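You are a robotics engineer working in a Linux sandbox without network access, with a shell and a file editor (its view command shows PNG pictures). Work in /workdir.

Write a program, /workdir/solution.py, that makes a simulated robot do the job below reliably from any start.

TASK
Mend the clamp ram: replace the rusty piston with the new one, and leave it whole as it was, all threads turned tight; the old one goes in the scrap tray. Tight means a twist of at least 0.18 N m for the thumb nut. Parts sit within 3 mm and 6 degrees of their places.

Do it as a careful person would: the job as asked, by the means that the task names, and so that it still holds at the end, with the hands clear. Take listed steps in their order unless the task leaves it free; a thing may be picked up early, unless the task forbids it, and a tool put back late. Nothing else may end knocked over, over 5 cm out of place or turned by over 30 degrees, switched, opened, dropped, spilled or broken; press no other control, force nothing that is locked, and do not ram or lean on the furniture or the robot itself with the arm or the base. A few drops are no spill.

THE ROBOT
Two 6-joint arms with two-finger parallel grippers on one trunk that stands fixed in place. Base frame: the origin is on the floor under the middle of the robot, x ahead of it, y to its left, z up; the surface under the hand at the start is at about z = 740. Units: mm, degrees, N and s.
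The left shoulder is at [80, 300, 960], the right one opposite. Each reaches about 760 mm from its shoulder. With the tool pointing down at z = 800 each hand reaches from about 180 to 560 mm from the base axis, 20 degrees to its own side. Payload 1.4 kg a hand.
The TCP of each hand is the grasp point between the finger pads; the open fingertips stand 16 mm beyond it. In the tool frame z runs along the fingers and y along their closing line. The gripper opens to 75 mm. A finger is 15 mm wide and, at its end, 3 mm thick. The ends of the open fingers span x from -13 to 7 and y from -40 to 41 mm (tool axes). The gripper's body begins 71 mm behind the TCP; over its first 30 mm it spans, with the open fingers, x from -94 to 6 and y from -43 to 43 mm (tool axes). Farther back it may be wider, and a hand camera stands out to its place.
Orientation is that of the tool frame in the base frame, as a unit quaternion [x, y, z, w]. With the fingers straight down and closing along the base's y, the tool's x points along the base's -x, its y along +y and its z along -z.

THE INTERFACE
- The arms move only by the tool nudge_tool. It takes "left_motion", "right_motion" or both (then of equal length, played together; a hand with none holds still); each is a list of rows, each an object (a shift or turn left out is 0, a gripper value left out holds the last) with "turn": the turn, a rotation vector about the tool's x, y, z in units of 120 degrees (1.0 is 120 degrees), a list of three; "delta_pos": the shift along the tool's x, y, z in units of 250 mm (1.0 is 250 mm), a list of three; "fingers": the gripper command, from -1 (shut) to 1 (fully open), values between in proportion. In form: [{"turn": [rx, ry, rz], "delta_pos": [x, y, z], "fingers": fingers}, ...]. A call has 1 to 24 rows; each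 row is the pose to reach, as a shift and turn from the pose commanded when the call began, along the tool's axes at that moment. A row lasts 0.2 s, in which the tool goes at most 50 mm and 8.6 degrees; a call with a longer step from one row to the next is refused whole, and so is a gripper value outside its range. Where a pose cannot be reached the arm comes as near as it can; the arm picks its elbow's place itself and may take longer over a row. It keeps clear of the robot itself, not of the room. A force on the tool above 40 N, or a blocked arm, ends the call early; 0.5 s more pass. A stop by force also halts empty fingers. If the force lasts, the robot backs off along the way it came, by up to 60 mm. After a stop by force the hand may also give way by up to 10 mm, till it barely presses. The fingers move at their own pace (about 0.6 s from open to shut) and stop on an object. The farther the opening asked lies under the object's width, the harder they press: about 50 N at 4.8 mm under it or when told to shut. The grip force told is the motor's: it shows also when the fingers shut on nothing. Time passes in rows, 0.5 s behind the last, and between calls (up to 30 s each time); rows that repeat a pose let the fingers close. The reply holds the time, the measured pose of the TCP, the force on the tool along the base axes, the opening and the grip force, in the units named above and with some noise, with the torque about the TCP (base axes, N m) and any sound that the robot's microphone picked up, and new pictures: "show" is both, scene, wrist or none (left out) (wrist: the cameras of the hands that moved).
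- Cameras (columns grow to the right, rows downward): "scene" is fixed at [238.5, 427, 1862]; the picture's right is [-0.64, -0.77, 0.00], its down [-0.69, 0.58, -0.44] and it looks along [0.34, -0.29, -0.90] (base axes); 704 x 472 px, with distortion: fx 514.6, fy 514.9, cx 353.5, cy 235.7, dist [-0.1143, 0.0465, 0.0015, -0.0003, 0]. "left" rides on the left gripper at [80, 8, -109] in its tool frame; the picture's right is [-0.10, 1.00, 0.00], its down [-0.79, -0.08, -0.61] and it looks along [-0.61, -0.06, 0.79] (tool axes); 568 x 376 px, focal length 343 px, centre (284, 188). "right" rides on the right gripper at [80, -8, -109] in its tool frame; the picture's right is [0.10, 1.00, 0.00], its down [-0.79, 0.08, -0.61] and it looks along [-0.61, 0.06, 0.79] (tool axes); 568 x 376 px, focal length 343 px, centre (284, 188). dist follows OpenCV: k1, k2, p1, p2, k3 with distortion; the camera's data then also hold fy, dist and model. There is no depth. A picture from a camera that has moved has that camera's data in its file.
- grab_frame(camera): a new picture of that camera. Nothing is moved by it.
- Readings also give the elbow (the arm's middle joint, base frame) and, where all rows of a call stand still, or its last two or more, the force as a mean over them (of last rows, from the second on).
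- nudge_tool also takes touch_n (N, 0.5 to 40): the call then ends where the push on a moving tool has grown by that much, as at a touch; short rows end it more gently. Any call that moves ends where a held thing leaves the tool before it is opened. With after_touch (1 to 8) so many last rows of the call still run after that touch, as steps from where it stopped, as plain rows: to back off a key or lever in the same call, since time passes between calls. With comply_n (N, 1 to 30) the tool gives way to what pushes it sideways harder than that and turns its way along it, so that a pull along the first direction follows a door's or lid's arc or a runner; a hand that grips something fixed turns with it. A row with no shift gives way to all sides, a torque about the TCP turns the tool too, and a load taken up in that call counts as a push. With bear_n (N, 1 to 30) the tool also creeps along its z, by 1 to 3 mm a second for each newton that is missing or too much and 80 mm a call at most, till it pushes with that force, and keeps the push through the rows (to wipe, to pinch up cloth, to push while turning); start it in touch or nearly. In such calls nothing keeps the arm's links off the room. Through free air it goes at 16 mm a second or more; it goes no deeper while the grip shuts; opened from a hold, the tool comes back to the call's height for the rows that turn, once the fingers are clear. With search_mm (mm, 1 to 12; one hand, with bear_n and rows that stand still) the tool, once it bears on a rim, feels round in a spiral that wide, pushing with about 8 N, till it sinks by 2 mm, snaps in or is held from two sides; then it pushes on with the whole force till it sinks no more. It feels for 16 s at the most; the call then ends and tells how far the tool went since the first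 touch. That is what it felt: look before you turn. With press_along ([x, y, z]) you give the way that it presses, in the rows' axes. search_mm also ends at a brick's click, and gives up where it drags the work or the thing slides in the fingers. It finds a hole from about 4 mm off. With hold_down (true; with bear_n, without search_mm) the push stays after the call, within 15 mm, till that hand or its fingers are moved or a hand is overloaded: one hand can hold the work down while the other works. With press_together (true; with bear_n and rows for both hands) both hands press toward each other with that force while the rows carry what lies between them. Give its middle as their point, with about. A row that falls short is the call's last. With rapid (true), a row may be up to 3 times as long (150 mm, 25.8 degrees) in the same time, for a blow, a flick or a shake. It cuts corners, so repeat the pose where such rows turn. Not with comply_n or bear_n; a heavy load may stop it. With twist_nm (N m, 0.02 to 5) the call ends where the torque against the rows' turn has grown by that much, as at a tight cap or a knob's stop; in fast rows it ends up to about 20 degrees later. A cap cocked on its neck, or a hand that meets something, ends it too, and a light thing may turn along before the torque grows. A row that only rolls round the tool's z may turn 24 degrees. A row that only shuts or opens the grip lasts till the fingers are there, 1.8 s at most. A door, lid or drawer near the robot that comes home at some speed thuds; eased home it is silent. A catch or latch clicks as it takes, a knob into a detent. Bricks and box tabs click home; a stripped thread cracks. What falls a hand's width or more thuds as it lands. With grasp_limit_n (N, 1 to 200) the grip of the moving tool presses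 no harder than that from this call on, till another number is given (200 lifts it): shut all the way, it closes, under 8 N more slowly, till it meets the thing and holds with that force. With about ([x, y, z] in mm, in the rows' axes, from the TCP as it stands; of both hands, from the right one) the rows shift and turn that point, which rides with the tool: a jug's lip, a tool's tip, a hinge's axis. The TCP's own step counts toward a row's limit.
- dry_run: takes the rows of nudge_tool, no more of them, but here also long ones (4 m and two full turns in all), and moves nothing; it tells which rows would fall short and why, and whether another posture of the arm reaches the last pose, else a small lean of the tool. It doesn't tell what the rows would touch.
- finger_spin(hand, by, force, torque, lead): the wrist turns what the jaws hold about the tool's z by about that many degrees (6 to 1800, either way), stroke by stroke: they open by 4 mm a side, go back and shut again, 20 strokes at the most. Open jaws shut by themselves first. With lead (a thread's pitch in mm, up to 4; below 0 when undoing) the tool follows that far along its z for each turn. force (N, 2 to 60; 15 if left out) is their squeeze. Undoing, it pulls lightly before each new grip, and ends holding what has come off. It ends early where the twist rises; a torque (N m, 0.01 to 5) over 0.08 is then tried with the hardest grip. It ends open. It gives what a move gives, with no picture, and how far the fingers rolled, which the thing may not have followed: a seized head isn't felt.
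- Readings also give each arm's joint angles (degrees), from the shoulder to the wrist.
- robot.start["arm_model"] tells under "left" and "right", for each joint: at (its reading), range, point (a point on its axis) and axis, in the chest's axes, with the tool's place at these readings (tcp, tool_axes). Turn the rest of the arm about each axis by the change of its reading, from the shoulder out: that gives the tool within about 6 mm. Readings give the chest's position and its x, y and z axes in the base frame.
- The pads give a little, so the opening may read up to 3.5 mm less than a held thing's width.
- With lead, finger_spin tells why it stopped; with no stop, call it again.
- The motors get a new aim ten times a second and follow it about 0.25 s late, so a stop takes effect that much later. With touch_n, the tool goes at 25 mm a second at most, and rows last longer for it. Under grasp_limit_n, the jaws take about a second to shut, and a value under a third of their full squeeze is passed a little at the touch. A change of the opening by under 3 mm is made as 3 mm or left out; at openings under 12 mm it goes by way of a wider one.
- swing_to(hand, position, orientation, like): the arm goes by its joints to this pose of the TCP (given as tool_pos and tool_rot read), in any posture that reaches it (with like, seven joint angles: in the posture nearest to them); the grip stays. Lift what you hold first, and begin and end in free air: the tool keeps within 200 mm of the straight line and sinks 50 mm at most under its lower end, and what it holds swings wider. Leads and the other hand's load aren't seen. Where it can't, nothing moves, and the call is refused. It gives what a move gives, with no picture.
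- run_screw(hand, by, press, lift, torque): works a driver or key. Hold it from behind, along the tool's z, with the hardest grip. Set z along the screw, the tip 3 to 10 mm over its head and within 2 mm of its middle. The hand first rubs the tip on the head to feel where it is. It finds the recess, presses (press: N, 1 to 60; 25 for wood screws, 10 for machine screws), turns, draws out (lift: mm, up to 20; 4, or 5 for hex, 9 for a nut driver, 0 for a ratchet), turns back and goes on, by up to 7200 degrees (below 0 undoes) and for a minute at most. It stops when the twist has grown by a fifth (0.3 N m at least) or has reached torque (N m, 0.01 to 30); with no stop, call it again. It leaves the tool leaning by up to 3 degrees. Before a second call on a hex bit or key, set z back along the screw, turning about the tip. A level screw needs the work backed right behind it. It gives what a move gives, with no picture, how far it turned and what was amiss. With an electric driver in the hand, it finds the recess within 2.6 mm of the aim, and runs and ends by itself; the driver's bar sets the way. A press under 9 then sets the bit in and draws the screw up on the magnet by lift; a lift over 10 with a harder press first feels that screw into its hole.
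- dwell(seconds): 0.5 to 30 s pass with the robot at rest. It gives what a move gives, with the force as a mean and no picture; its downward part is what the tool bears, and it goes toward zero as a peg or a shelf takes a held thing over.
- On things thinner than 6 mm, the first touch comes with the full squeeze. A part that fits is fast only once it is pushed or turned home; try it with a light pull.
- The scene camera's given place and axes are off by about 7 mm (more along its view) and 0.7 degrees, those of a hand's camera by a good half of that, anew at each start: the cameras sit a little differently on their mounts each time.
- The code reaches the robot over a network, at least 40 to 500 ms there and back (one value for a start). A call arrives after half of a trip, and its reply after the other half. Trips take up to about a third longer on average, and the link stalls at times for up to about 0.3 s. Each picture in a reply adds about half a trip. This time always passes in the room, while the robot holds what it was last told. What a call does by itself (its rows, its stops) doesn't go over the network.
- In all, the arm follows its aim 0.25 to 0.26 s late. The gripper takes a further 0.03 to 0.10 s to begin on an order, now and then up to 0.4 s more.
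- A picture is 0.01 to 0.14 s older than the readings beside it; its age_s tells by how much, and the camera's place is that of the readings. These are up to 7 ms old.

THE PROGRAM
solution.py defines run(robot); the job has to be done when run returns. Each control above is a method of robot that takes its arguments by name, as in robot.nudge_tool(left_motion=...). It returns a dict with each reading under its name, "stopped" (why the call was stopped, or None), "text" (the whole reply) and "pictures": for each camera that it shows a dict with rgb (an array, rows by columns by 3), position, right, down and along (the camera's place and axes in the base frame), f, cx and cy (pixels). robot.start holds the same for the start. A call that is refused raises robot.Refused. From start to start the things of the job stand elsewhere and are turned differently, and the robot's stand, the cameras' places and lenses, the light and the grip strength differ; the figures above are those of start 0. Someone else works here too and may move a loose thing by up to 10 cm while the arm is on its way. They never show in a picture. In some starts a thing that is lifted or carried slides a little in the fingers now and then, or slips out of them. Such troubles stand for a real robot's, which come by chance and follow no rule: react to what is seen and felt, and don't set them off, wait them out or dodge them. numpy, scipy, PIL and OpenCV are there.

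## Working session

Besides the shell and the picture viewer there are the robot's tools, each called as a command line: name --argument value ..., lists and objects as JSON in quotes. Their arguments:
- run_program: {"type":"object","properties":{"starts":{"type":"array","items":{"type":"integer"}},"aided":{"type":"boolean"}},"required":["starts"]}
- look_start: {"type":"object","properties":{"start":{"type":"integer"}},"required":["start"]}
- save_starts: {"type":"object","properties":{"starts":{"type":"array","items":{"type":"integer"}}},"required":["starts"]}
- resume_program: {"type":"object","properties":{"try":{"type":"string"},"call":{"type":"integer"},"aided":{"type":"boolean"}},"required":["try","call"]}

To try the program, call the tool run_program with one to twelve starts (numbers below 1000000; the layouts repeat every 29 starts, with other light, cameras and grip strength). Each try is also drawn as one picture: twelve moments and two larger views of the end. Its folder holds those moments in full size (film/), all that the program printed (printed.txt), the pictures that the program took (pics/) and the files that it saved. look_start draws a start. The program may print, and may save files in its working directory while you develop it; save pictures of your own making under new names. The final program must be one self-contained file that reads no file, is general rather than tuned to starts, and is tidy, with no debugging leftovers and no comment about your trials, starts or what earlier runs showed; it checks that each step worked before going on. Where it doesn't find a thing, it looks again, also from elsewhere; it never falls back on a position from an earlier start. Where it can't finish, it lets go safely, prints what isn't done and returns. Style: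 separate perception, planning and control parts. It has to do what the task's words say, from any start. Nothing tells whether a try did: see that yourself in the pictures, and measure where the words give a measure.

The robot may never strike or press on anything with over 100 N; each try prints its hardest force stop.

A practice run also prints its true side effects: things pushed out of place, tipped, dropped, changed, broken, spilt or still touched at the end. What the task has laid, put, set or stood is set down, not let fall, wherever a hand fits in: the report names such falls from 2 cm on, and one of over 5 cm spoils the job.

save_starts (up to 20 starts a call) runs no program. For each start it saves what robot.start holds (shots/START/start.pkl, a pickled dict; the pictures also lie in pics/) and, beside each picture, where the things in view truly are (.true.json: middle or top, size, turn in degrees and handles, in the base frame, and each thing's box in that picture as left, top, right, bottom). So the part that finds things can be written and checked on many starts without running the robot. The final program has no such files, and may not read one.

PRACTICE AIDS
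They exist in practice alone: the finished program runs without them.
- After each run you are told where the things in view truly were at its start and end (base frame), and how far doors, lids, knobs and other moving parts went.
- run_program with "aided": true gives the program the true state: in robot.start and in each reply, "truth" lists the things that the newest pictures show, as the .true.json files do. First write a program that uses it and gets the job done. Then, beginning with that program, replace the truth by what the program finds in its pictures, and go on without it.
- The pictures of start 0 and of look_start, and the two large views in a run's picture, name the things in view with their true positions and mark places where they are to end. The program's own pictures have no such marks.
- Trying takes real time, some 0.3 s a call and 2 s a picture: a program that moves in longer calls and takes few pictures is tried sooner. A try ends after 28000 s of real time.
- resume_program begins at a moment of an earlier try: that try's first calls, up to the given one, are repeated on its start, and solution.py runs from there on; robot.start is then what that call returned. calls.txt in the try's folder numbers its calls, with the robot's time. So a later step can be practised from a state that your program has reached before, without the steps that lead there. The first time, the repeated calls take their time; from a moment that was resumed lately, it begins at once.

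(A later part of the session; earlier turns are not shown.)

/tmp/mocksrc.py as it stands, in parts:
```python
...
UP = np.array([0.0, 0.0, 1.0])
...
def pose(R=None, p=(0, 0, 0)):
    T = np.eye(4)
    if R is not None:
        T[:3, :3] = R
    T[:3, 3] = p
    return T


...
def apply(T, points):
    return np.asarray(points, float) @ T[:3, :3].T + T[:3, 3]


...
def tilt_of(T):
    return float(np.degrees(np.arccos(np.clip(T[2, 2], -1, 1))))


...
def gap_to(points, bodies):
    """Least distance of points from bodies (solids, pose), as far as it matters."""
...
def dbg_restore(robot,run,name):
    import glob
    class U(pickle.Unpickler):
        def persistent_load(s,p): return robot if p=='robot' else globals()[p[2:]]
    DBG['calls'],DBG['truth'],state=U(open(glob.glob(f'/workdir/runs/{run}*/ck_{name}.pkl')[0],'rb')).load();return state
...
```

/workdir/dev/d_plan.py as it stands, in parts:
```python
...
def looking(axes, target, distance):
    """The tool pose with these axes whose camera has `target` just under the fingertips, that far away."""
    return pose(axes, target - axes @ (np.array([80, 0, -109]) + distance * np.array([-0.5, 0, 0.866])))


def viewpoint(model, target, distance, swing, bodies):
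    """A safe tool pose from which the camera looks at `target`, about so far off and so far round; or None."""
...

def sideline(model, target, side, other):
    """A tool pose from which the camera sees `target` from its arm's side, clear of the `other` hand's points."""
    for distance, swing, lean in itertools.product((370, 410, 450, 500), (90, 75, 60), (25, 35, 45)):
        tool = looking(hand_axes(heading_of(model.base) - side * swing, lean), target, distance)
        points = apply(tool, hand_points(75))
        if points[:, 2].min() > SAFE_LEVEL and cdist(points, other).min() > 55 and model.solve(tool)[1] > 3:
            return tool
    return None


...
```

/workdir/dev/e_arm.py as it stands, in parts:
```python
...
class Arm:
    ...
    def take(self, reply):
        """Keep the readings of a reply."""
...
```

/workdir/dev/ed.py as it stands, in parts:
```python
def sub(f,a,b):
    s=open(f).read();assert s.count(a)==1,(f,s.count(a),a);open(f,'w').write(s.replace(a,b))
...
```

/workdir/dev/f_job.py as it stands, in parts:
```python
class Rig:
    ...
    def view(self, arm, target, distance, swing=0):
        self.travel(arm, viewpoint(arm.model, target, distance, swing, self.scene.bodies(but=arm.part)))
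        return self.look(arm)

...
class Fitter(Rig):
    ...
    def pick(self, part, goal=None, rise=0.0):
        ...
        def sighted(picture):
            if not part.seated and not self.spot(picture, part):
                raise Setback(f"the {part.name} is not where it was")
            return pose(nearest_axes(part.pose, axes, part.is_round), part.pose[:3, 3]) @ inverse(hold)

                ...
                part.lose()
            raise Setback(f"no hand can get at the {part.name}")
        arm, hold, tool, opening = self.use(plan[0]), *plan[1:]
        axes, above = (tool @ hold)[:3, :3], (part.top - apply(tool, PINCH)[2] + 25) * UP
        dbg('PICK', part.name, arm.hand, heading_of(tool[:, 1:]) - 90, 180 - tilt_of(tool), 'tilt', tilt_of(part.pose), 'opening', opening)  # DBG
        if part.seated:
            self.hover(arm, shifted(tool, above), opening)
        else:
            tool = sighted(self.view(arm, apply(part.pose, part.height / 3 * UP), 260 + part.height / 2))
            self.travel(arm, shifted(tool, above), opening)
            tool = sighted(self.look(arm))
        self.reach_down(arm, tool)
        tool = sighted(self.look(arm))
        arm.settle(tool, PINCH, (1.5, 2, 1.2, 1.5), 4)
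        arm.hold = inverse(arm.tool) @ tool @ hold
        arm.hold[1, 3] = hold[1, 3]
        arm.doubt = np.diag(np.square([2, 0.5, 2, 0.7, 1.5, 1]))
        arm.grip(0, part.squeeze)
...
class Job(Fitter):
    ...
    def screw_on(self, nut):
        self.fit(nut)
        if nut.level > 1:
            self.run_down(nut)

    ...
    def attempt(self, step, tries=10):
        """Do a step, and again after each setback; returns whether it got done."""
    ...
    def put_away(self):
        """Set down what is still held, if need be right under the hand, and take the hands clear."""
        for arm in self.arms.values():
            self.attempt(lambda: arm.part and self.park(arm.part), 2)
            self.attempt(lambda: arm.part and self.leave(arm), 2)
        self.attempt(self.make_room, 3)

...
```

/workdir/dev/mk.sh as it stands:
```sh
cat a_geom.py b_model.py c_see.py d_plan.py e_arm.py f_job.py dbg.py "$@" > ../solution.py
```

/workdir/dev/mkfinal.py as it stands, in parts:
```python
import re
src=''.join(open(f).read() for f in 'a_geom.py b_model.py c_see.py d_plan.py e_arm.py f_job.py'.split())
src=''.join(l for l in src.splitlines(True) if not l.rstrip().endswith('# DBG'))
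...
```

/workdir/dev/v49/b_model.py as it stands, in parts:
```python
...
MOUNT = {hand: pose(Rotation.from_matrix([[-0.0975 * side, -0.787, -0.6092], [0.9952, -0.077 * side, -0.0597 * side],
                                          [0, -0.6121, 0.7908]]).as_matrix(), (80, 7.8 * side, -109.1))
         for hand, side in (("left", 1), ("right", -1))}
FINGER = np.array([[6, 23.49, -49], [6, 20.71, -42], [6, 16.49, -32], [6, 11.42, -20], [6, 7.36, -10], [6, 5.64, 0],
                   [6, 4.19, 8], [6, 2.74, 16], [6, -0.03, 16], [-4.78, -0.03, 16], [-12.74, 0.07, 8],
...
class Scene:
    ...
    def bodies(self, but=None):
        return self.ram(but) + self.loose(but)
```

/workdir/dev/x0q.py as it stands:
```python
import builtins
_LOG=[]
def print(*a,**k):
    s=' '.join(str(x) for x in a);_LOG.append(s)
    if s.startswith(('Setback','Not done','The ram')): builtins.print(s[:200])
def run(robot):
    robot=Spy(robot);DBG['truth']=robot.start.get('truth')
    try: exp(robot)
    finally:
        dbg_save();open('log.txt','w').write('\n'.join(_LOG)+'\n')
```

```bash
cd /workdir/dev; cat > /tmp/e.py <<'E'
from ed import *
sub('d_plan.py',"def sideline(",'''def clear_swing(model, target, distance, bodies):
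    """How far round to look at `target` from, so that the bodies do not hide it."""
    def room(swing):
        tool = viewpoint(model, target, distance, swing, bodies)
        return -np.inf if tool is None else min(gap_to(np.linspace(target, apply(tool, EYE), 40), bodies), 12)
    return max((0, -30, 30, -60, 60), key=room)


def sideline(''')
sub('d_plan.py',"(np.array([80, 0, -109]) + distance","(EYE + distance")
sub('b_model.py',"FINGER = np.array(","EYE = (MOUNT[\"left\"] + MOUNT[\"right\"])[:3, 3] / 2\nFINGER = np.array(")
sub('f_job.py',"""            tool = sighted(self.view(arm, apply(part.pose, part.height / 3 * UP), 260 + part.height / 2))
""","""            view = apply(part.pose, part.height / 3 * UP), 260 + part.height / 2
            tool = sighted(self.view(arm, *view, clear_swing(arm.model, *view, self.scene.bodies(but=part))))
""")
E
PYTHONPATH=. python3 /tmp/e.py; python3 mkfinal.py; N=12 timeout 570 sh mk_m.sh "6 6 3 0 nut" "9 31 4 1 nut" "24 32 3 1" "0 33 3 1" "16 34 4 0 pad" "13 35 3 0 head"
```

```text
2027 lines; long: []
used once: ['BORDER_REPLICATE', 'INTER_AREA', 'INTER_LINEAR', 'INTER_NEAREST', 'MORPH_ELLIPSE']
   1 @@ moved right thumb nut [  0.48 183.14   0.  ]
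   1 Setback: the right thumb nut is not where it was
RESULT ['9', '31', '4', '1', 'nut'] [485. 160.] OK sim 1051 cpu 131 {}
   1 @@ slip right thumb nut 159 -> [  98.93 -104.75   17.72] 180
   1 Setback: the right thumb nut slipped out of the fingers
   1 @@ slip left thumb nut 130 -> [94.84 21.33  0.  ] 0
   1 Setback: the left thumb nut slipped out of the fingers
   1 @@ slip right thumb nut 165 -> [ -78.7  -200.67   12.77] 90
   1 Setback: the right thumb nut slipped out of the fingers
   1 Setback: the right thumb nut is not where it was
RESULT ['6', '6', '3', '0', 'nut'] [485. 110.] OK sim 1292 cpu 209 {}
   1 @@ moved ram head [ 44.96 304.17   0.  ]
   1 @@ slip new piston 115 -> [113.85 -69.09   0.  ] 0
   1 Setback: the new piston slipped out of the fingers
   1 Setback: the ram head is not where it was
RESULT ['24', '32', '3', '1'] [385.  10.] OK sim 1119 cpu 128 {}
   1 @@ slip rubber pad 9 -> [ -9.56 251.62   0.  ] 0
   1 Setback: the rubber pad slipped out of the fingers
RESULT ['16', '34', '4', '0', 'pad'] [485. 110.] OK sim 1059 cpu 125 {'HIT left rubber pad': 467}
   1 @@ moved new piston [147.9   93.66   0.  ]
   1 @@ slip right thumb nut 168 -> [-48.15 273.92   0.  ] 0
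   1 Setback: the right thumb nut slipped out of the fingers
   1 @@ slip rusty piston 40 -> [ 158.03 -350.94   15.56] 55
   1 Setback: the rusty piston slipped out of the fingers
   9 Setback: no hand can get at the rusty piston
RESULT ['0', '33', '3', '1'] [485. 110.] FAIL sim 566 cpu 259 {}
   1 Setback: the ram head slipped out of the fingers
   1 @@ slip ram head 178 -> [120.25  27.96   0.  ] 0
   2 Setback: the ram head slipped out of the fingers
RESULT ['13', '35', '3', '0', 'head'] [435.  10.] OK sim 1059 cpu 115 {'HIT left ram head': 152, 'HIT left rusty piston': 152, 'HIT left barrel': 154, 'HIT left new piston': 267}
```

```bash
cd /workdir/dev; cat > x17.py <<'E'
def exp(robot):
    global righting_grasp
    job=dbg_restore(robot,'049_start230','5');arm=job.arms['left'];arm.take(robot.start)
    nut=job.scene.nuts[0];nut.pose=pose(p=(94,102,0));nut.seated=False;job.upset=True;job.in_the_way={'left','right'}
    real=righting_grasp;n=[0]
    def once(models,scene,part):
        if 30<tilt_of(part.pose)<150 and n[0]<2:
            n[0]+=1;return None
        return real(models,scene,part)
    righting_grasp=once
    print('The ram', job.attempt(lambda: job.screw_on(nut)))
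    job.put_away()
E
sh mk.sh x0q.py x17.py
```

```text
(no output)
```

resume_program --try "049_start230" --call 326 --aided true

```text
start 230: the program ran to its end; ended at 1091 s after 163 calls; force stops 0; side effects: none; picture: runs/050_start230/film.png
truly, at the start (base frame, mm): new piston middle [362.0, 275.0, 816.0], turned 140.0 degrees; ram head middle [385.0, 110.0, 852.0], turned -90.0 degrees; rubber pad middle [385.0, 110.0, 908.0], turned -90.0 degrees; thumb nut middle [385.0, 155.0, 871.0], turned -90.0 degrees; thumb nut middle [385.0, 65.0, 871.0], turned -90.0 degrees; ram scrap top [435.0, -190.0, 756.0], turned -90.0 degrees; scrap tray middle [435.0, -190.0, 767.0], turned -90.0 degrees; ram barrel middle [385.0, 110.0, 815.0], turned -90.0 degrees; ram kit board middle [455.0, 110.0, 752.0], turned -90.0 degrees; ram leaflet middle [733.0, 399.0, 873.0], turned -87.0 degrees
truly, at the end (base frame, mm): new piston middle [386.0, 110.0, 846.0], turned 106.0 degrees; ram head middle [386.0, 110.0, 852.0], turned -90.0 degrees; rubber pad middle [413.0, 340.0, 764.0], turned -60.0 degrees; thumb nut middle [385.0, 155.0, 872.0], turned 8.0 degrees; thumb nut middle [378.0, 398.0, 760.0], turned 147.0 degrees; rusty piston middle [435.0, -189.0, 820.0], turned -120.0 degrees; ram scrap top [435.0, -190.0, 756.0], turned -90.0 degrees; scrap tray middle [435.0, -190.0, 767.0], turned -90.0 degrees; ram barrel middle [385.0, 110.0, 815.0], turned -90.0 degrees; ram kit board middle [455.0, 110.0, 752.0], turned -90.0 degrees
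Setback: the left thumb nut stands the other way up
Setback: the left thumb nut has slid in the fingers
The ram True
```

```bash
cd /workdir; grep -a "Setback\|PICK\|PARK\|LEVEL\|lift lag\|INSERTED\|MISFIT\|hold change\|lower\|true left\| 0 p \|nudge 2 " runs/050_start230/log.txt | cut -c1-150 | head -90
```

```text
[315] 694.0 l nudge 2  14.0 p [ 55.5 114.  171.8] F [ 0.2 -0.2 -0.6] Tz -0.01 w 14.0 0.1  
PICK left thumb nut left -15.0 0.0 tilt 0.0 opening 47.4
      true left thumb nut [ 97. 100.   8.] 110.0 180 mine [ 93.1 101.7   8.1] -0.01 0.0
Setback: the left thumb nut stands the other way up
PICK left thumb nut left -34.99 38.0 tilt 180.0 opening 47.4
      true left thumb nut [ 97. 100.   8.] 110.0 180 mine [ 96.3 100.3   9.8] 0.01 180.0
      true left thumb nut [ 97. 100.   8.] 110.0 180 mine [96.5 99.3  9.2] 0.01 180.0
      true left thumb nut [ 97. 100.   8.] 110.0 180 mine [ 96.1 100.2   9.8] 0.01 180.0
[332] 739.1 l nudge 2  0 p [ 89.8 104.5  20.5] F [-0.1 -1.1  2.5] Tz 0.0 w 24.1 58.9  
   lift lag [-2.34 -0.08 -5.19 -0.09  0.51  0.11] drift [-1.77  0.05  8.56 -0.1   0.37  0.2 ]
   hold change True [-0.07 -0.03  0.31 -0.3  -0.23  0.04]
      true left thumb nut [ 95. 100.  17.] 111.0 180 mine [ 94.5 100.2  18.3] -124.8 179.66
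PARK [ 50.   330.    14.46] 96.0
   hold change True [ 0.04 -0.15 -0.12 -0.37 -0.1  -0.03]
      true left thumb nut [ 56. 323.  44.] -157.0 96 mine [ 52.5 323.2  45.6] 14.85 96.1
[338] 754.4 l nudge 2   p [ 51.6 331.8  41.8] F [0.7 1.  0.9] Tz 0.02 w 24.1 59.3  
   lower [ 0.03 -0.58  3.85 -0.22  0.63] lag [ 0.33  0.69 13.78]
[341] 758.9 l nudge 2   p [ 50.2 329.4  27. ] F [1.5 1.1 1.1] Tz -0.04 w 24.1 58.6  
[342] 760.1 l nudge 2  47.4 p [ 51.6 331.1  27.6] F [-0.   0.2  1.5] Tz -0.01 w 47.1 0.0  
[345] 769.1 l nudge 2   p [-42.7 294.8 204.2] F [3.5 2.1 1. ] Tz 0.02 w 47.1 0.1  
PICK left thumb nut left 10.0 0.0 tilt 90.0 opening 33
      true left thumb nut [ 47. 320.  12.] -166.0 90 mine [ 46.3 320.6  10.9] -77.27 90.0
      true left thumb nut [ 47. 320.  12.] -166.0 90 mine [ 46.7 320.4  10.2] -77.09 90.0
      true left thumb nut [ 47. 320.  12.] -166.0 90 mine [ 44.  320.8  13.4] -75.87 90.0
[358] 802.1 l nudge 2  0 p [ 42.1 320.8  20.4] F [1.5 0.  1.1] Tz 0.02 w 16.6 58.8  
   lift lag [-0.37 -1.15 -1.85  0.08  0.04 -0.09] drift [-0.76 -0.2  11.97 -0.01 -0.01  0.05]
   hold change True [ 1.33  0.37 -2.47  0.08  0.65 -0.13]
      true left thumb nut [ 47. 321.  25.] -171.0 90 mine [ 45.  322.8  23.1] 158.58 90.36
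PARK [ 10.   150.    15.98] 64.0
[362] 811.2 l nudge 2   p [ 12.4 145.9  61. ] F [-0.6  0.2  0.9] Tz 0.08 w 16.6 58.9  
   hold change True [-0.16  0.28  0.5   1.43 -0.62  0.89]
      true left thumb nut [ 18. 148.  54.] -130.0 64 mine [ 18.  147.5  52.9] -25.92 64.36
[364] 812.6 l nudge 2   p [ 11.9 144.1  47.5] F [ 2.8  0.2 -0.7] Tz -0.04 w 16.6 58.8  
   lower [ 1.47 -0.74 -6.58  1.36 -1.4 ] lag [ 1.37 -0.7   3.46]
   lower [ 4.28 -3.24 -7.18  0.43 -2.15] lag [ 4.26 -1.66 10.99]
[367] 818.1 l nudge 2   p [ 15.8 140.6  21.1] F [3.3 2.1 1.9] Tz -0.07 w 16.6 59.2  
[368] 819.4 l nudge 2  47.4 p [ 25.5 136.4  28.9] F [ 0.5 -0.1  1.5] Tz 0.01 w 47.6 0.0  
PICK left thumb nut left 20.0 0.0 tilt 51.0 opening 40
      true left thumb nut [ 21. 145.  11.] -133.0 50 mine [ 20.6 144.5  10.6] -34.54 51.0
      true left thumb nut [ 21. 145.  11.] -133.0 50 mine [ 20.7 144.7  10.4] -33.41 51.0
      true left thumb nut [ 21. 145.  11.] -133.0 50 mine [ 20.3 144.5  11.5] -33.67 51.0
[380] 860.5 l nudge 2  0 p [ 20.  141.4  20.6] F [-2.2  0.9  0.3] Tz -0.01 w 25.4 59.1  
   lift lag [ 1.08  0.97 -3.17 -0.    0.25  0.26] drift [ 1.03  0.92 10.47  0.04  0.17  0.19]
   hold change True [ 0.67  0.17 -0.23 -0.09 -0.86  0.2 ]
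      true left thumb nut [ 22. 145.  22.] -133.0 49 mine [ 22.4 145.5  21.9] -33.42 50.45
PARK [ 10.   150.    10.48] 24.0
   hold change True [-0.01 -0.21 -0.15 -0.5  -0.24  0.36]
      true left thumb nut [ 12. 147.  51.] -149.0 23 mine [ 11.8 147.7  51.1] -44.3 23.43
[385] 869.8 l nudge 2   p [  5.5 147.8  44.8] F [-3.3 -0.3  1.5] Tz -0.07 w 25.4 58.9  
   lower [ 2.01  0.51 -4.35  0.24 -0.4 ] lag [1.94 0.49 5.64]
   lower [ 1.99  0.46 -4.54  0.22 -0.4 ] lag [ 1.94  0.6  13.45]
[389] 876.0 l nudge 2   p [ 10.4 148.5  23.3] F [-2.7 -0.2  2.6] Tz -0.07 w 25.4 59.1  
[390] 877.3 l nudge 2  47.4 p [ 11.5 141.6  27. ] F [-2.5  1.   5.2] Tz -0.08 w 47.1 0.1  
PICK left thumb nut left 0.0 0.0 tilt 0.0 opening 47.4
      true left thumb nut [ 12. 152.   8.] -152.0 0 mine [  9.8 151.5  10.9] 0.0 0.0
      true left thumb nut [ 12. 152.   8.] -152.0 0 mine [ 12.  151.4   7.3] 0.0 0.0
      true left thumb nut [ 12. 152.   8.] -152.0 0 mine [ 12.5 151.2   7.7] 0.0 0.0
[402] 907.4 l nudge 2  0 p [ 11.5 151.2  20.2] F [-2.7 -0.2  2.2] Tz 0.01 w 24.1 58.9  
   lift lag [ 0.47  0.56 -2.4  -0.16 -0.13  0.13] drift [ 0.88  0.31 11.26  0.07 -0.13  0.02]
   hold change True [-0.52 -0.09 -5.11 -0.06  1.12  0.01]
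      true left thumb nut [ 12. 152.  13.] -155.0 1 mine [ 13.7 151.   12.4] -89.87 1.08
   hold change True [ 0.4   0.15 -0.72 -0.22  0.03  0.01]
      true left thumb nut [ -1.  48. 155.] -110.0 0 mine [ -1.9  48.3 154.4] -44.31 0.18
   hold change True [ 0.29  0.22 -0.49 -0.   -0.04  0.  ]
      true left thumb nut [-57.  45. 171.] -110.0 1 mine [-58.2  46.1 170.1] -44.92 0.49
PARK [-10. 150.   0.] 0.0
   hold change True [ 0.17  0.03 -0.21 -0.   -0.22  0.  ]
      true left thumb nut [ -9. 150.  41.] -155.0 1 mine [ -9.  149.9  40.2] -89.93 0.31
[412] 934.1 l nudge 2   p [-11.3 149.4  47. ] F [-4.1  0.2  1.1] Tz -0.03 w 24.1 59.3  
   lower [ 1.94  0.36 -1.84 -0.13  0.01] lag [2.01 0.96 8.16]
[414] 937.9 l nudge 2   p [ -9.8 150.4  27.1] F [-1.7 -0.4  1.9] Tz 0.04 w 24.1 58.7  
[415] 939.2 l nudge 2  47.4 p [-10.  150.5  27.2] F [-3.2 -0.9  0.3] Tz 0.05 w 47.1 0.0  
      true left thumb nut [ -8. 150.   8.] -155.0 0 mine [ -8.4 150.1   7.4] -89.88 0.0
Setback: the left thumb nut has slid in the fingers
PICK left thumb nut left 0.12 0.0 tilt 0.0 opening 47.4
      true left thumb nut [ -8. 150.   8.] -155.0 0 mine [ -9.4 149.8   9.5] -89.88 0.0
      true left thumb nut [ -8. 150.   8.] -155.0 0 mine [ -8.3 150.    7.2] -89.88 0.0
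      true left thumb nut [ -8. 150.   8.] -155.0 0 mine [ -8.6 149.7   7.8] -89.88 0.0
[425] 957.1 l nudge 2  0 p [-11.6 149.2  18.4] F [-0.9 -0.6  0.7] Tz -0.07 w 24.2 58.8  
   lift lag [-1.74  0.89 -3.35 -0.09  0.24  0.36] drift [-1.68  0.61 10.35 -0.02  0.42  0.16]
   hold change True [-0.15 -0.07  1.4   0.05  0.21 -0.  ]
      true left thumb nut [-10. 150.  19.] -155.0 0 mine [-10.5 150.   17.9] -89.49 0.31
   hold change True [ 0.43  0.46 -0.16 -0.11  0.09  0.  ]
      true left thumb nut [  1.  46. 156.] -99.0 0 mine [ -0.5  46.4 155.8] -29.49 0.39
   hold change True [ 0.2   0.32 -0.41  0.12 -0.01  0.  ]
      true left thumb nut [-55.  44. 172.] -100.0 1 mine [-56.   44.4 170.4] -30.12 0.32
   hold change True [ 0.07  0.09 -0.16  0.11 -0.04 -0.  ]
      true left thumb nut [ -2.  44. 156.] -100.0 1 mine [ -2.7  44.5 155.1] -29.88 0.28
[434] 981.9 l nudge 2   p [ -1.6  41.7 157.2] F [-4.   0.4  0.8] Tz 0.06 w 24.1 57.5  
   hold change True [-0.01  0.04 -0.04  0.07 -0.02  0.  ]
```

```bash
cd /workdir/dev; mkdir -p v51; cp a_geom.py b_model.py c_see.py d_plan.py e_arm.py f_job.py dbg.py v51/; python3 mkfinal.py; wc -l /workdir/solution.py; cp /workdir/solution.py v51/solution_clean.py; python3 -m pyflakes /workdir/solution.py 2>&1 | head; cat mkfinal.py
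```

```text
2027 lines; long: []
used once: ['BORDER_REPLICATE', 'INTER_AREA', 'INTER_LINEAR', 'INTER_NEAREST', 'MORPH_ELLIPSE']
2027 /workdir/solution.py
python3.13: No module named pyflakes
import re
src=''.join(open(f).read() for f in 'a_geom.py b_model.py c_see.py d_plan.py e_arm.py f_job.py'.split())
src=''.join(l for l in src.splitlines(True) if not l.rstrip().endswith('# DBG'))
src=src.rstrip('\n')+'\n\n\ndef run(robot):\n    Job(robot).do()\n'
src=re.sub(r'\n{4,}','\n\n\n',src)
assert 'dbg' not in src.lower()
open('../solution.py','w').write(src)
print(len(src.splitlines()),'lines; long:',[i+1 for i,l in enumerate(src.splitlines()) if len(l)>120])
compile(src,'solution.py','exec')
names=set(re.findall(r'^\s*(?:def|class) (\w+)',src,re.M))|set(re.findall(r'\b([A-Z][A-Z_]{2,})\b',src))
print('used once:',[n for n in sorted(names) if len(re.findall(r'\b'+n+r'\b',src))<2])
```

```bash
cd /workdir; sed -n 1,520p solution.py
```

```text
"""Mend the clamp ram: strip it, swap the rusty piston for the new one, and build it up again.

All places are kept in the ram's own frame (origin under its middle, on the board; y along its head).
The hand cameras fit solid models to their pictures, which both finds the parts and calibrates the arms.
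"""
import copy
import functools
import itertools

import cv2
import numpy as np
from scipy.spatial.distance import cdist
from scipy.spatial.transform import Rotation

# ======================================================================================================
# Geometry
# ======================================================================================================

UP = np.array([0.0, 0.0, 1.0])


def turn(vector):
    """Rotation matrix of a rotation vector given in degrees."""
    return cv2.Rodrigues(np.radians(np.asarray(vector, float)))[0]


def turn_vector(R):
    return np.degrees(Rotation.from_matrix(R).as_rotvec())


def pose(R=None, p=(0, 0, 0)):
    T = np.eye(4)
    if R is not None:
        T[:3, :3] = R
    T[:3, 3] = p
    return T


def inverse(T):
    return pose(T[:3, :3].T, -T[:3, :3].T @ T[:3, 3])


def apply(T, points):
    return np.asarray(points, float) @ T[:3, :3].T + T[:3, 3]


def shifted(T, shift):
    return pose(T[:3, :3], T[:3, 3] + shift)


def twist_pose(x):
    return pose(turn(x[3:]), x[:3])


def difference(A, B):
    """Shift (mm) and turn (degrees) that take pose B to pose A, along the outer frame's axes."""
    return np.r_[A[:3, 3] - B[:3, 3], turn_vector(A[:3, :3] @ B[:3, :3].T)]


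def moved(T, x):
    return pose(turn(x[3:]) @ T[:3, :3], T[:3, 3] + x[:3])


def length(v):
    return float(np.linalg.norm(v))


def wrap(angle, period=360.0):
    return (angle + period / 2) % period - period / 2


def heading_of(T):
    return float(np.degrees(np.arctan2(T[1, 0], T[0, 0])))


def tilt_of(T):
    return float(np.degrees(np.arccos(np.clip(T[2, 2], -1, 1))))


def nearest_axes(T, axes, is_round):
    """The axes of a part's pose, turned about their z as its shape allows to be nearest to `axes`."""
    R = T[:3, :3].T @ axes
    spin = np.degrees(np.arctan2(R[1, 0] - R[0, 1], R[0, 0] + R[1, 1]))
    return T[:3, :3] @ turn([0, 0, spin if is_round else 180 * round(spin / 180)])


def hand_axes(heading, lean=0.0):
    """Fingers down with the camera behind them, facing `heading`, tips swung forward by `lean`."""
    return turn([0, 0, heading]) @ turn([0, -lean, 0]) @ np.diag([-1.0, 1.0, -1.0])


def ramp(x, low, high):
    return np.clip((x - low) / (high - low), 0, 1)


class Solid:
    """An upright box or cylinder of one colour. The edges of a `blind` solid are not looked for."""

    def __init__(self, is_round, centre, half, heights, colour, blind=False):
        self.is_round, self.colour, self.blind = is_round, colour, blind
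        self.centre = np.array([centre[0], centre[1], sum(heights) / 2])
        self.half = np.array([half[0], half[1], (heights[1] - heights[0]) / 2])

    def distance(self, points):
        d = np.abs(points - self.centre) - self.half
        if self.is_round:
            d = np.c_[np.linalg.norm(points[:, :2] - self.centre[:2], axis=1) - self.half[0], d[:, 2]]
        return np.linalg.norm(np.maximum(d, 0), axis=1) + np.minimum(d.max(1), 0)

    def entry(self, origin, rays):
        """Depth (infinite at a miss) and face number where each ray enters the solid."""
        o = origin - self.centre
        with np.errstate(all="ignore"):
            a, b = (-self.half - o) / rays, (self.half - o) / rays
            near, far = np.minimum(a, b), np.maximum(a, b)
            if self.is_round:
                square, mixed = (rays[:, :2] ** 2).sum(1), rays[:, :2] @ o[:2]
                root = np.sqrt(mixed ** 2 - square * (o[:2] @ o[:2] - self.half[0] ** 2))
                near[:, :2], far[:, :2] = ((-mixed - root) / square)[:, None], ((root - mixed) / square)[:, None]
            depth = near.max(1)
            return np.where((depth < far.min(1)) & (depth > 0), depth, np.inf), near.argmax(1)

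    def edges(self, eye, gap):
        """Points `gap` apart on the edges and on the outline seen from `eye`, and their tangents."""
        points, tangents, lines = [], [], []
        if self.is_round:
            radius = self.half[0]
            t = np.linspace(0, 2 * np.pi, max(12, int(2 * np.pi * radius / gap)), endpoint=False)
            for z in (-self.half[2], self.half[2])[self.colour == "hole":]:
                points.append(np.c_[radius * np.cos(t), radius * np.sin(t), np.full(len(t), z)])
                tangents.append(np.c_[-np.sin(t), np.cos(t), 0 * t])
            e = eye[:2] - self.centre[:2]
            if length(e) > radius:
                for side in (-1, 1):
                    a = np.arctan2(e[1], e[0]) + side * np.arccos(radius / length(e))
                    lines.append((radius * np.array([np.cos(a), np.sin(a), 0]), 2))
        else:
            for axis in range(3):
                for signs in ((0, 1, 1), (0, 1, -1), (0, -1, 1), (0, -1, -1)):
                    lines.append((np.roll(signs, axis) * self.half, axis))
        for middle, axis in lines:
            count = max(2, int(2 * self.half[axis] / gap))
            t = (2 * (np.arange(count) + 0.5) / count - 1) * self.half[axis]
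            points.append(middle + np.outer(t, np.eye(3)[axis]))
            tangents.append(np.tile(np.eye(3)[axis], (count, 1)))
        return np.vstack(points) + self.centre, np.vstack(tangents)


def gap_to(points, bodies):
    """Least distance of points from bodies (solids, pose), as far as it matters."""
    least = 60.0
    for solids, T in bodies:
        local = apply(inverse(T), points)
        local = local[np.linalg.norm(local - [0, 0, 50], axis=1) < 125 + least]
        if len(local):
            least = min([least] + [solid.distance(local).min() for solid in solids])
    return least


def block(half_x, half_y, bottom, top, colour, at=(0, 0), blind=False):
    return Solid(False, at, (half_x, half_y), (bottom, top), colour, blind)


def drum(radius, bottom, top, colour, at=(0, 0), blind=False):
    return Solid(True, at, (radius, radius), (bottom, top), colour, blind)


def hole(radius, level, at=(0, 0)):
    return drum(radius, level - 0.02, level + 0.02, "hole", at)


# ======================================================================================================
# What the things are like (mm; each from its own foot)
# ======================================================================================================

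STUD_Y, STUD_TOP, BARREL_TOP, BORE_FLOOR = 45.0, 127.0, 96.0, 30.0
HEAD_SPIGOT, HEAD_HEIGHT, NUT_HEIGHT, PAD_HEIGHT, PISTON_HEIGHT = 6.0, 20.8, 17.7, 25.0, 128.0
HEAD_SEAT = BARREL_TOP - HEAD_SPIGOT
NUT_SEAT = HEAD_SEAT + HEAD_HEIGHT
ROD_TOP = BORE_FLOOR + PISTON_HEIGHT
PAD_SEAT = 144.3

BARREL = [block(53.3, 73.3, 0, 14.8, "blue"), block(26.7, 57.1, 14.8, 27.5, "blue"),
          drum(23.75, 27.5, BARREL_TOP, "steel"), block(10, 4, 16, 26, "brass", (36, 0), blind=True)]
for _s in (-1, 1):
    BARREL += [drum(2.85, 27.5, STUD_TOP, "steel", (0, _s * STUD_Y)),
               drum(4, 14.8, 18, "steel", (42.1, _s * 60)), drum(4, 14.8, 18, "steel", (-42.1, _s * 60)),
               block(6.5, 54.5, 0, 11.8, "dark", (_s * 61.5, 0), blind=True),
               block(39.5, 6.5, 0, 11.8, "dark", (0, _s * 81.5), blind=True)]
BARREL += [hole(20.95, BARREL_TOP)]
HEAD = [block(24.93, 57.4, HEAD_SPIGOT, HEAD_HEIGHT, "blue"), drum(19, 0, HEAD_SPIGOT, "blue", blind=True),
        hole(6.45, HEAD_HEIGHT), hole(3.4, HEAD_HEIGHT, (0, STUD_Y)), hole(3.4, HEAD_HEIGHT, (0, -STUD_Y))]
NUT = [drum(7.2, 0, 6.9, "brass"), drum(12.77, 6.9, NUT_HEIGHT, "brass"), hole(3.25, NUT_HEIGHT)]
PAD = [drum(14.75, 0, 16.4, "red"), drum(16.85, 16.4, 23.1, "red"), drum(14.5, 23.1, PAD_HEIGHT, "red", blind=True)]
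OLD_PISTON, NEW_PISTON = ([drum(19, 0, 20.5, colour), drum(5.9, 20.5, 125.7, colour),
                           drum(4.45, 125.7, PISTON_HEIGHT, colour)] for colour in ("rust", "steel"))
NEW_PISTON += [drum(19.02, 3.7, 16.3, "rust")]
TRAY_FLOOR, TRAY_SHAPE = 4.0, block(55, 85, 0, 30, "yellow")
TRAY = [block(55, 85, 0, TRAY_FLOOR, "yellow")]
for _s in (-1, 1):
    TRAY += [block(1.5, 85, 0, 30, "yellow", (_s * 53.5, 0)), block(55, 1.5, 0, 30, "yellow", (0, _s * 83.5))]
BOARD_LEVEL, TABLE = 752.0, -12.0
BOARD = block(160, 410, TABLE, 0, "grey", (70, 0))
PITCH, THREAD_LENGTH = 1.0, 6.0

# The hand cameras in the tool frame, and one finger's outline from its root to its tip and back.
MOUNT = {hand: pose(Rotation.from_matrix([[-0.0975 * side, -0.787, -0.6092], [0.9952, -0.077 * side, -0.0597 * side],
                                          [0, -0.6121, 0.7908]]).as_matrix(), (80, 7.8 * side, -109.1))
         for hand, side in (("left", 1), ("right", -1))}
EYE = (MOUNT["left"] + MOUNT["right"])[:3, 3] / 2
FINGER = np.array([[6, 23.49, -49], [6, 20.71, -42], [6, 16.49, -32], [6, 11.42, -20], [6, 7.36, -10], [6, 5.64, 0],
                   [6, 4.19, 8], [6, 2.74, 16], [6, -0.03, 16], [-4.78, -0.03, 16], [-12.74, 0.07, 8],
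                   [-19.68, 0.17, 0], [-29.04, 0.9, -10], [-38.03, 1.5, -20], [-46.8, 2.07, -30]])
PINCH, FULL_OPENING, FULL_SQUEEZE = np.array([-2.0, 0.0, 8.0]), 75.0, 200


class Part:
    """A loose part: its shape, how it is handled, its seat on the ram, and where it is known to be.

    It is gripped `grips[0]` above its foot, or at one of the other `grips` if it has fallen over to one of the `tilts`.
    Up to `guided` above its seat it is still on its rod or in its bore; within `play` of its seat it counts as home.
    Its weight draws the arm down by up to `sag`.
    """

    def __init__(self, name, solids, width, grips, seat, guided, tilts=(0,), sag=0, squeeze=FULL_SQUEEZE):
        self.name, self.solids, self.width, self.grips, self.tilts = name, solids, width, grips, tilts
        self.seat, self.guided, self.sag, self.squeeze = pose(p=seat), guided - seat[2], sag, squeeze
        self.outline = np.vstack([solid.edges(UP, 6)[0] for solid in solids])
        self.height, self.radius = self.outline[:, 2].max(), np.hypot(*self.outline.T[:2]).max()
        self.mark = max(solids, key=lambda solid: solid.half[0])
        self.is_round, self.least_seen = self.mark.is_round, min(0.4 * len(self.outline), 80)
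        self.play = 5.0 if self.height > 100 else 2.5
        self.pose, self.seated, self.last_seen = self.seat, True, None

    @property
    def body(self):
        return self.solids, self.pose

    @property
    def level(self):
        return self.pose[2, 3] - self.seat[2, 3]

    @property
    def top(self):
        return apply(self.pose, self.outline)[:, 2].max()

    @property
    def upright(self):
        return tilt_of(self.pose) < 20

    def resting(self, tilt, yaw=0.0):
        """Its pose when it touches level ground so tilted, with its widest piece over the origin."""
        R = turn([0, 0, yaw]) @ turn([0, tilt, 0])
        return pose(R, -(self.outline @ R[2]).min() * UP - R @ self.mark.centre * [1, 1, 0])

    def is_over_seat(self, T):
        return length((T[:2, 3] - self.seat[:2, 3])) < 4 + self.play

    def lose(self):
        self.last_seen, self.pose, self.seated = self.pose, None, False

    def find(self, T):
        """Take it that the part is at T; of two ends that look alike, each is where it was nearest to."""
        keep = self.is_round or self.last_seen is None
        self.pose = T if keep else pose(nearest_axes(T, self.last_seen[:3, :3], False), T[:3, 3])

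    def sit(self, level=0.0):
        """Take it that the part is on the ram, so far above its seat."""
        self.pose, self.seated = shifted(self.seat, level * UP), True


class Scene:
    """What is known of the things. The pad is held gently, since its socket has to stay round."""

    def __init__(self):
        self.pad = Part("rubber pad", PAD, 33.4, (17.5, 16.5), (0, 0, PAD_SEAT), ROD_TOP, (0, 83, 180), squeeze=10)
        self.nuts = [Part(f"{name} thumb nut", NUT, 25.4, (14, 10), (0, y, NUT_SEAT), STUD_TOP, (0, 51, 90, 180))
                     for name, y in (("left", STUD_Y), ("right", -STUD_Y))]
        self.head = Part("ram head", HEAD, 49.8, (14.5, 14.5), (0, 0, HEAD_SEAT), ROD_TOP, sag=14)
        self.old, self.new = (
            Part(name, solids, 11.4, (106, 80, 55, 105, 38), (0, 0, BORE_FLOOR), BARREL_TOP, (0, 97, 80, 55), sag=14)
            for name, solids in (("rusty piston", OLD_PISTON), ("new piston", NEW_PISTON)))
        self.tray = Part("scrap tray", TRAY, 110, (), (0, 0, 0), 0)
        self.parts = [self.pad, *self.nuts, self.head, self.old, self.new, self.tray]
        self.bad_spots = []
        for part in (self.new, self.tray):
            part.pose, part.seated = None, False

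    def ram(self, but=None):
        return [(BARREL, np.eye(4))] + [part.body for part in self.parts if part.seated and part is not but]

    def loose(self, but=None):
        return [part.body for part in self.parts if not part.seated and part.pose is not None and part is not but]

    def bodies(self, but=None):
        return self.ram(but) + self.loose(but)


# ======================================================================================================
# Perception
# ======================================================================================================

VIVID = ("blue", "red", "brass", "yellow", "rust")
ALIKE = {"blue": ["blue"], "red": ["red", "rust"], "rust": ["red", "rust", "brass"],
         "brass": ["brass", "yellow"], "yellow": ["brass"]}


def likeness(rgb, colour):
    """How well pixels match a named colour, from 0 to 1."""
    r, g, b = rgb[..., 0], rgb[..., 1], rgb[..., 2]
    total = r + g + b + 20
    if colour == "blue":
        return ramp((b - r) / total, 0.06, 0.12)
    if colour == "red":
        return ramp((r - g) / total, 0.2, 0.3)
    if colour == "rust":
        return ramp((r - 1.5 * g + 0.5 * b) / total, 0.025, 0.08)
    if colour == "steel":
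        return 1 - likeness(rgb, "rust")
    if colour == "yellow":
        return ramp((g - b) / total, 0.14, 0.2)
    glare = ramp(np.minimum(r, g), 215, 240)
    return np.maximum(ramp((g - b) / total, 0.08, 0.15) * ramp((r - b) / total, 0.1, 0.2), glare)


class Picture:
    """One camera picture, brightened if it is dim. `hidden` marks the pixels that the hand itself covers."""

    def __init__(self, data):
        gain = np.clip(155 / (np.percentile(data["rgb"][..., 1], 70) + 1), 1, 1.5)
        self.image = cv2.GaussianBlur(np.float32(gain * data["rgb"]), (0, 0), 0.7)
        self.focal, self.middle = data["f"], np.array([data["cx"], data["cy"]]) - 0.5
        axes = Rotation.from_matrix(np.c_[data["right"], data["down"], data["along"]]).as_matrix()
        self.told_pose = pose(axes, data["position"])
        self.lens, self.hidden = data.get("dist"), np.zeros(self.image.shape[:2], np.uint8)
        self.camera, self.q, self.sighted = None, None, 0

    def pixels(self, points):
        flat = points[..., :2] / np.maximum(points[..., 2:], 1)
        if self.lens is not None:
            square = np.minimum((flat ** 2).sum(-1, keepdims=True), 1.5)
            flat = flat * (1 + self.lens[0] * square + self.lens[1] * square ** 2)
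        return self.focal * flat + self.middle

    def rays(self, pixels):
        return np.c_[(pixels - self.middle) / self.focal, np.ones(len(pixels))]

    def sample(self, pixels, image=None):
        return cv2.remap(self.image if image is None else image, pixels[..., 0].astype(np.float32),
                         pixels[..., 1].astype(np.float32), cv2.INTER_LINEAR, borderMode=cv2.BORDER_REPLICATE)

    def shows(self, pixels, border=4):
        height, width = self.hidden.shape
        inside = ((pixels > border) & (pixels < [width - 1 - border, height - 1 - border])).all(1)
        inside[inside] = self.hidden[pixels[inside, 1].astype(int), pixels[inside, 0].astype(int)] == 0
        return inside

    def hide_hand(self, mount, opening):
        view = inverse(mount)
        for side in (1, -1):
            outline = np.vstack([[[6, 26, -75]], FINGER, [[-80, 2, -70], [6, 2, -75]]]) + [0, opening / 2, 0]
            cv2.fillPoly(self.hidden, [np.int32(np.round(self.pixels(apply(view, outline * [1, side, 1]))))], 1)
        body = [[8, -90, -57], [8, 90, -57], [8, 90, -90], [8, -90, -90]]
        cv2.fillPoly(self.hidden, [np.int32(self.pixels(apply(view, body)))], 1)
        self.hidden = cv2.dilate(self.hidden, cv2.getStructuringElement(cv2.MORPH_ELLIPSE, (9, 9)))


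def cast(bodies, rays):
    """Depth and face (three numbers a solid, -1 for none) that rays meet. Bodies: (solids, pose in the camera)."""
    depth, face, number = np.full(len(rays), np.inf), np.full(len(rays), -1), 0
    for solids, T in bodies:
        origin, local = inverse(T)[:3, 3], rays @ T[:3, :3]
        for solid in solids:
            d, f = solid.entry(origin, local)
            nearer = d < depth
            depth[nearer], face[nearer] = d[nearer], 3 * number + f[nearer]
            number += 1
    return depth, face


def colours_of(bodies, faces):
    return np.array([solid.colour for solids, _ in bodies for solid in solids] + ["none"])[faces // 3]


def normals(picture, points, tangents):
    along = picture.pixels(points + 0.1 * tangents) - picture.pixels(points)
    size = np.linalg.norm(along, axis=1) + 1e-9
    return np.c_[-along[:, 1], along[:, 0]] / size[:, None], size > 0.02 * picture.focal / points[:, 2]


def visible_edges(picture, targets, others, gap):
    """The targets' edge points in view: place, normal in the picture, and the colours on either side."""
    points, tangents, owners, number = [], [], [], 0
    for solids, T in targets:
        for solid in solids:
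            if not solid.blind:
                p, t = solid.edges(inverse(T)[:3, 3], gap)
                points.append(apply(T, p))
                tangents.append(t @ T[:3, :3].T)
                owners.append(np.full(len(p), number))
            number += 1
    points, tangents, owners = np.vstack(points), np.vstack(tangents), np.concatenate(owners)
    keep = points[:, 2] > 30
    keep[keep] = picture.shows(picture.pixels(points[keep]))
    points, owners = points[keep], owners[keep]
    normal, usable = normals(picture, points, tangents[keep])
    probes = np.vstack([picture.pixels(points) + step * normal for step in (0, -0.4, 0.4, -2.2, 2.2)])
    depth, face = (a.reshape(5, -1) for a in cast(targets + others, picture.rays(probes)))
    keep = (usable & (depth[0] > points[:, 2] - 0.7) & (face[1] != face[2]) & (face[1] == face[3])
            & (face[2] == face[4]) & ((face[1] // 3 == owners) | (face[2] // 3 == owners)))
    return points[keep], normal[keep], colours_of(targets + others, face[1:3, keep])


def seek_edges(picture, pixels, normal, colours, reach):
    """Offset along each normal to the likeliest edge within `reach` pixels, and how much it is trusted."""
    steps = np.arange(-reach - 2.5, reach + 2.6, 0.5)
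    line = pixels[:, None] + steps[None, :, None] * normal[:, None]
    aside = np.c_[normal[:, 1], -normal[:, 0]][:, None]
    profile = (picture.sample(line - aside) + picture.sample(line) + picture.sample(line + aside)) / 3
    slope = np.linalg.norm(profile[:, 2:] - profile[:, :-2], axis=2)
    before, after, steps = profile[:, 1:-9], profile[:, 9:-1], steps[5:-5]
    left, peak, right = slope[:, 3:-5], slope[:, 4:-4], slope[:, 5:-3]
    darker = np.diff(np.isin(colours, ("finger", "hole")).astype(int), axis=0).T
    trust = np.where(darker, ramp(darker * (before.sum(2) - after.sum(2)), 10, 40), 1.0)
    for colour in VIVID:
        first, second = (colours == colour)[..., None] & (darker == 0)
        if first.any() or second.any():
            a, b = likeness(before, colour), likeness(after, colour)
            trust *= np.where(first, a, 1 - 0.8 * a * second) * np.where(second, b, 1 - 0.8 * b * first)
    merit = np.minimum(peak, 25) ** 0.7 * trust * np.exp(-0.5 * (steps / reach) ** 2)
    merit *= (peak >= left) & (peak > right) & (peak > 4)
    best = np.arange(len(pixels)), merit.argmax(1)
    offset = steps[best[1]] + 0.25 * (left - right)[best] / np.minimum((left - 2 * peak + right)[best], -1e-6)
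    weight = (merit[best] > 0) * trust[best] * ramp(peak[best], 3, 14)
    return np.where(weight > 0, offset, 0), weight


class Fit:
    """Result of an edge fit: the correction (in the camera's frame), and how much of the outline supports it.

    An edge between faces of one colour may be too faint to see, so its absence counts little against the `share`.
    """

    def __init__(self, correction, found, share, covariance):
        self.correction, self.found, self.share, self.covariance = correction, found, share, covariance
        self.merit, self.good = found * self.share ** 2, self.share > (0.5 if found < 150 else 0.42) and found > 15


def fit_edges(picture, edges_at, frame, sigma, reaches, start=None):
    """Move edges onto the picture's. `edges_at(correction)` lists them; `sigma` is the leeway along `frame`'s axes."""
    x = np.zeros(6) if start is None else np.array(start, float)
    prior = np.linalg.inv(sigma if np.ndim(sigma) == 2 else np.diag(np.square(sigma)))
    found, share, information = 0, 0.0, prior
    for reach in reaches:
        now = frame @ twist_pose(x)
        points, normal, colours = edges_at(now @ inverse(frame))
        if len(points) < 8:
            found, share = 0, 0.0
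            break
        offset, weight = seek_edges(picture, picture.pixels(points), normal, colours, reach)
        depth = points[:, 2:]
        gradient = np.c_[normal, -(normal * points[:, :2] / depth).sum(1)] * picture.focal / depth
        J = np.c_[gradient @ frame[:3, :3], np.radians(np.cross(points - now[:3, 3], gradient)) @ frame[:3, :3]]
        step = np.zeros(6)
        for scale in (0.6, 0.5, 0.35, 0.25, 0.25, 0.25):
            miss = offset - J @ step
            w = weight / (1 + (miss / max(scale * reach, 0.7)) ** 2) ** 2 * min(1.0, (3 / reach) ** 2)
            information = J.T @ (J * w[:, None]) + prior
            step = np.linalg.solve(information, J.T @ (w * offset) - prior @ x)
        x = np.r_[x[:3] + step[:3], turn_vector(turn(step[3:]) @ turn(x[3:]))]
        met = (np.abs(offset - J @ step) < np.maximum(0.9, 0.5 * picture.focal / depth[:, 0])) & (weight > 0.2)
        faint = (colours[0] == colours[1]) & (weight <= 0.2)
        found, share = int(met.sum()), met.sum() / (len(points) - 0.7 * faint.sum())
    return Fit(frame @ twist_pose(x) @ inverse(frame), found, share, np.linalg.inv(information))


def fit_bodies(picture, targets, others, frame, sigma, reaches=(8, 5, 3, 2, 2), start=None, gap=2.5):
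    """Fit the targets as one rigid group; the others only hide them."""
    def edges_at(correction):
        return visible_edges(picture, [(solids, correction @ T) for solids, T in targets], others, gap)
    return fit_edges(picture, edges_at, frame, sigma, reaches, start)


def colour_shift(picture, targets, others, reach):
    """The shift in the picture (pixels) at which the targets' colours match it best."""
    cell = 4
    height, width = np.array(picture.hidden.shape) // cell
    u, v = np.meshgrid(np.arange(width) * cell + 1.5, np.arange(height) * cell + 1.5)
    _, face = cast(targets + others, picture.rays(np.c_[u.ravel(), v.ravel()]))
    face[face // 3 >= sum(len(solids) for solids, _ in targets)] = -1
    colours = colours_of(targets, face).reshape(u.shape)
    small = cv2.resize(picture.image, (width, height), interpolation=cv2.INTER_AREA)
    shown = 1 - cv2.resize(picture.hidden, (width, height), interpolation=cv2.INTER_NEAREST)
    pad = reach // cell
    merit = -1e-3 * np.hypot(*np.mgrid[-pad:pad + 1, -pad:pad + 1])
    for colour, worth in (("blue", 1), ("red", 3), ("brass", 1), ("yellow", 1)):
        if (colours == colour).sum() > 3:
            seen = np.pad((likeness(small, colour) - 0.4) * shown, pad).astype(np.float32)
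            merit += worth * cv2.matchTemplate(seen, (colours == colour).astype(np.float32), cv2.TM_CCORR)
    row, column = np.unravel_index(merit.argmax(), merit.shape)
    return np.array([column - pad, row - pad]) * float(cell)


def candidates(picture, bodies, region, yaws=(0,), cell=3.0):
    """Where upright bodies may stand, by the colours of their tops: (score, pose), the best first.

    `region` gives the corners (low x, low y, high x, high y) and the level of the ground to be searched.
    """
    x, y = np.meshgrid(np.arange(region[0], region[2], cell), np.arange(region[1], region[3], cell))
    view, scores, count = inverse(picture.camera), np.zeros((len(yaws),) + x.shape, np.float32), 0
    for solid, T in ((solid, T) for solids, T in bodies for solid in solids):
        if solid.colour not in VIVID or solid.blind:
            continue
        top = solid.centre[2] + solid.half[2]
        pixels = picture.pixels(apply(view, np.dstack([x, y, np.full(x.shape, region[4] + T[2, 3] + top)])))
        seen = picture.sample(pixels, likeness(picture.image, solid.colour).astype(np.float32))
        seen *= picture.shows(pixels.reshape(-1, 2), 0).reshape(x.shape)
        steps = int((length(solid.half[:2]) + length(apply(T, solid.centre)[:2]) + 35) / cell)
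        u, v = np.meshgrid(*[np.arange(-steps, steps + 1) * cell] * 2)
        for score, yaw in zip(scores, yaws):
```

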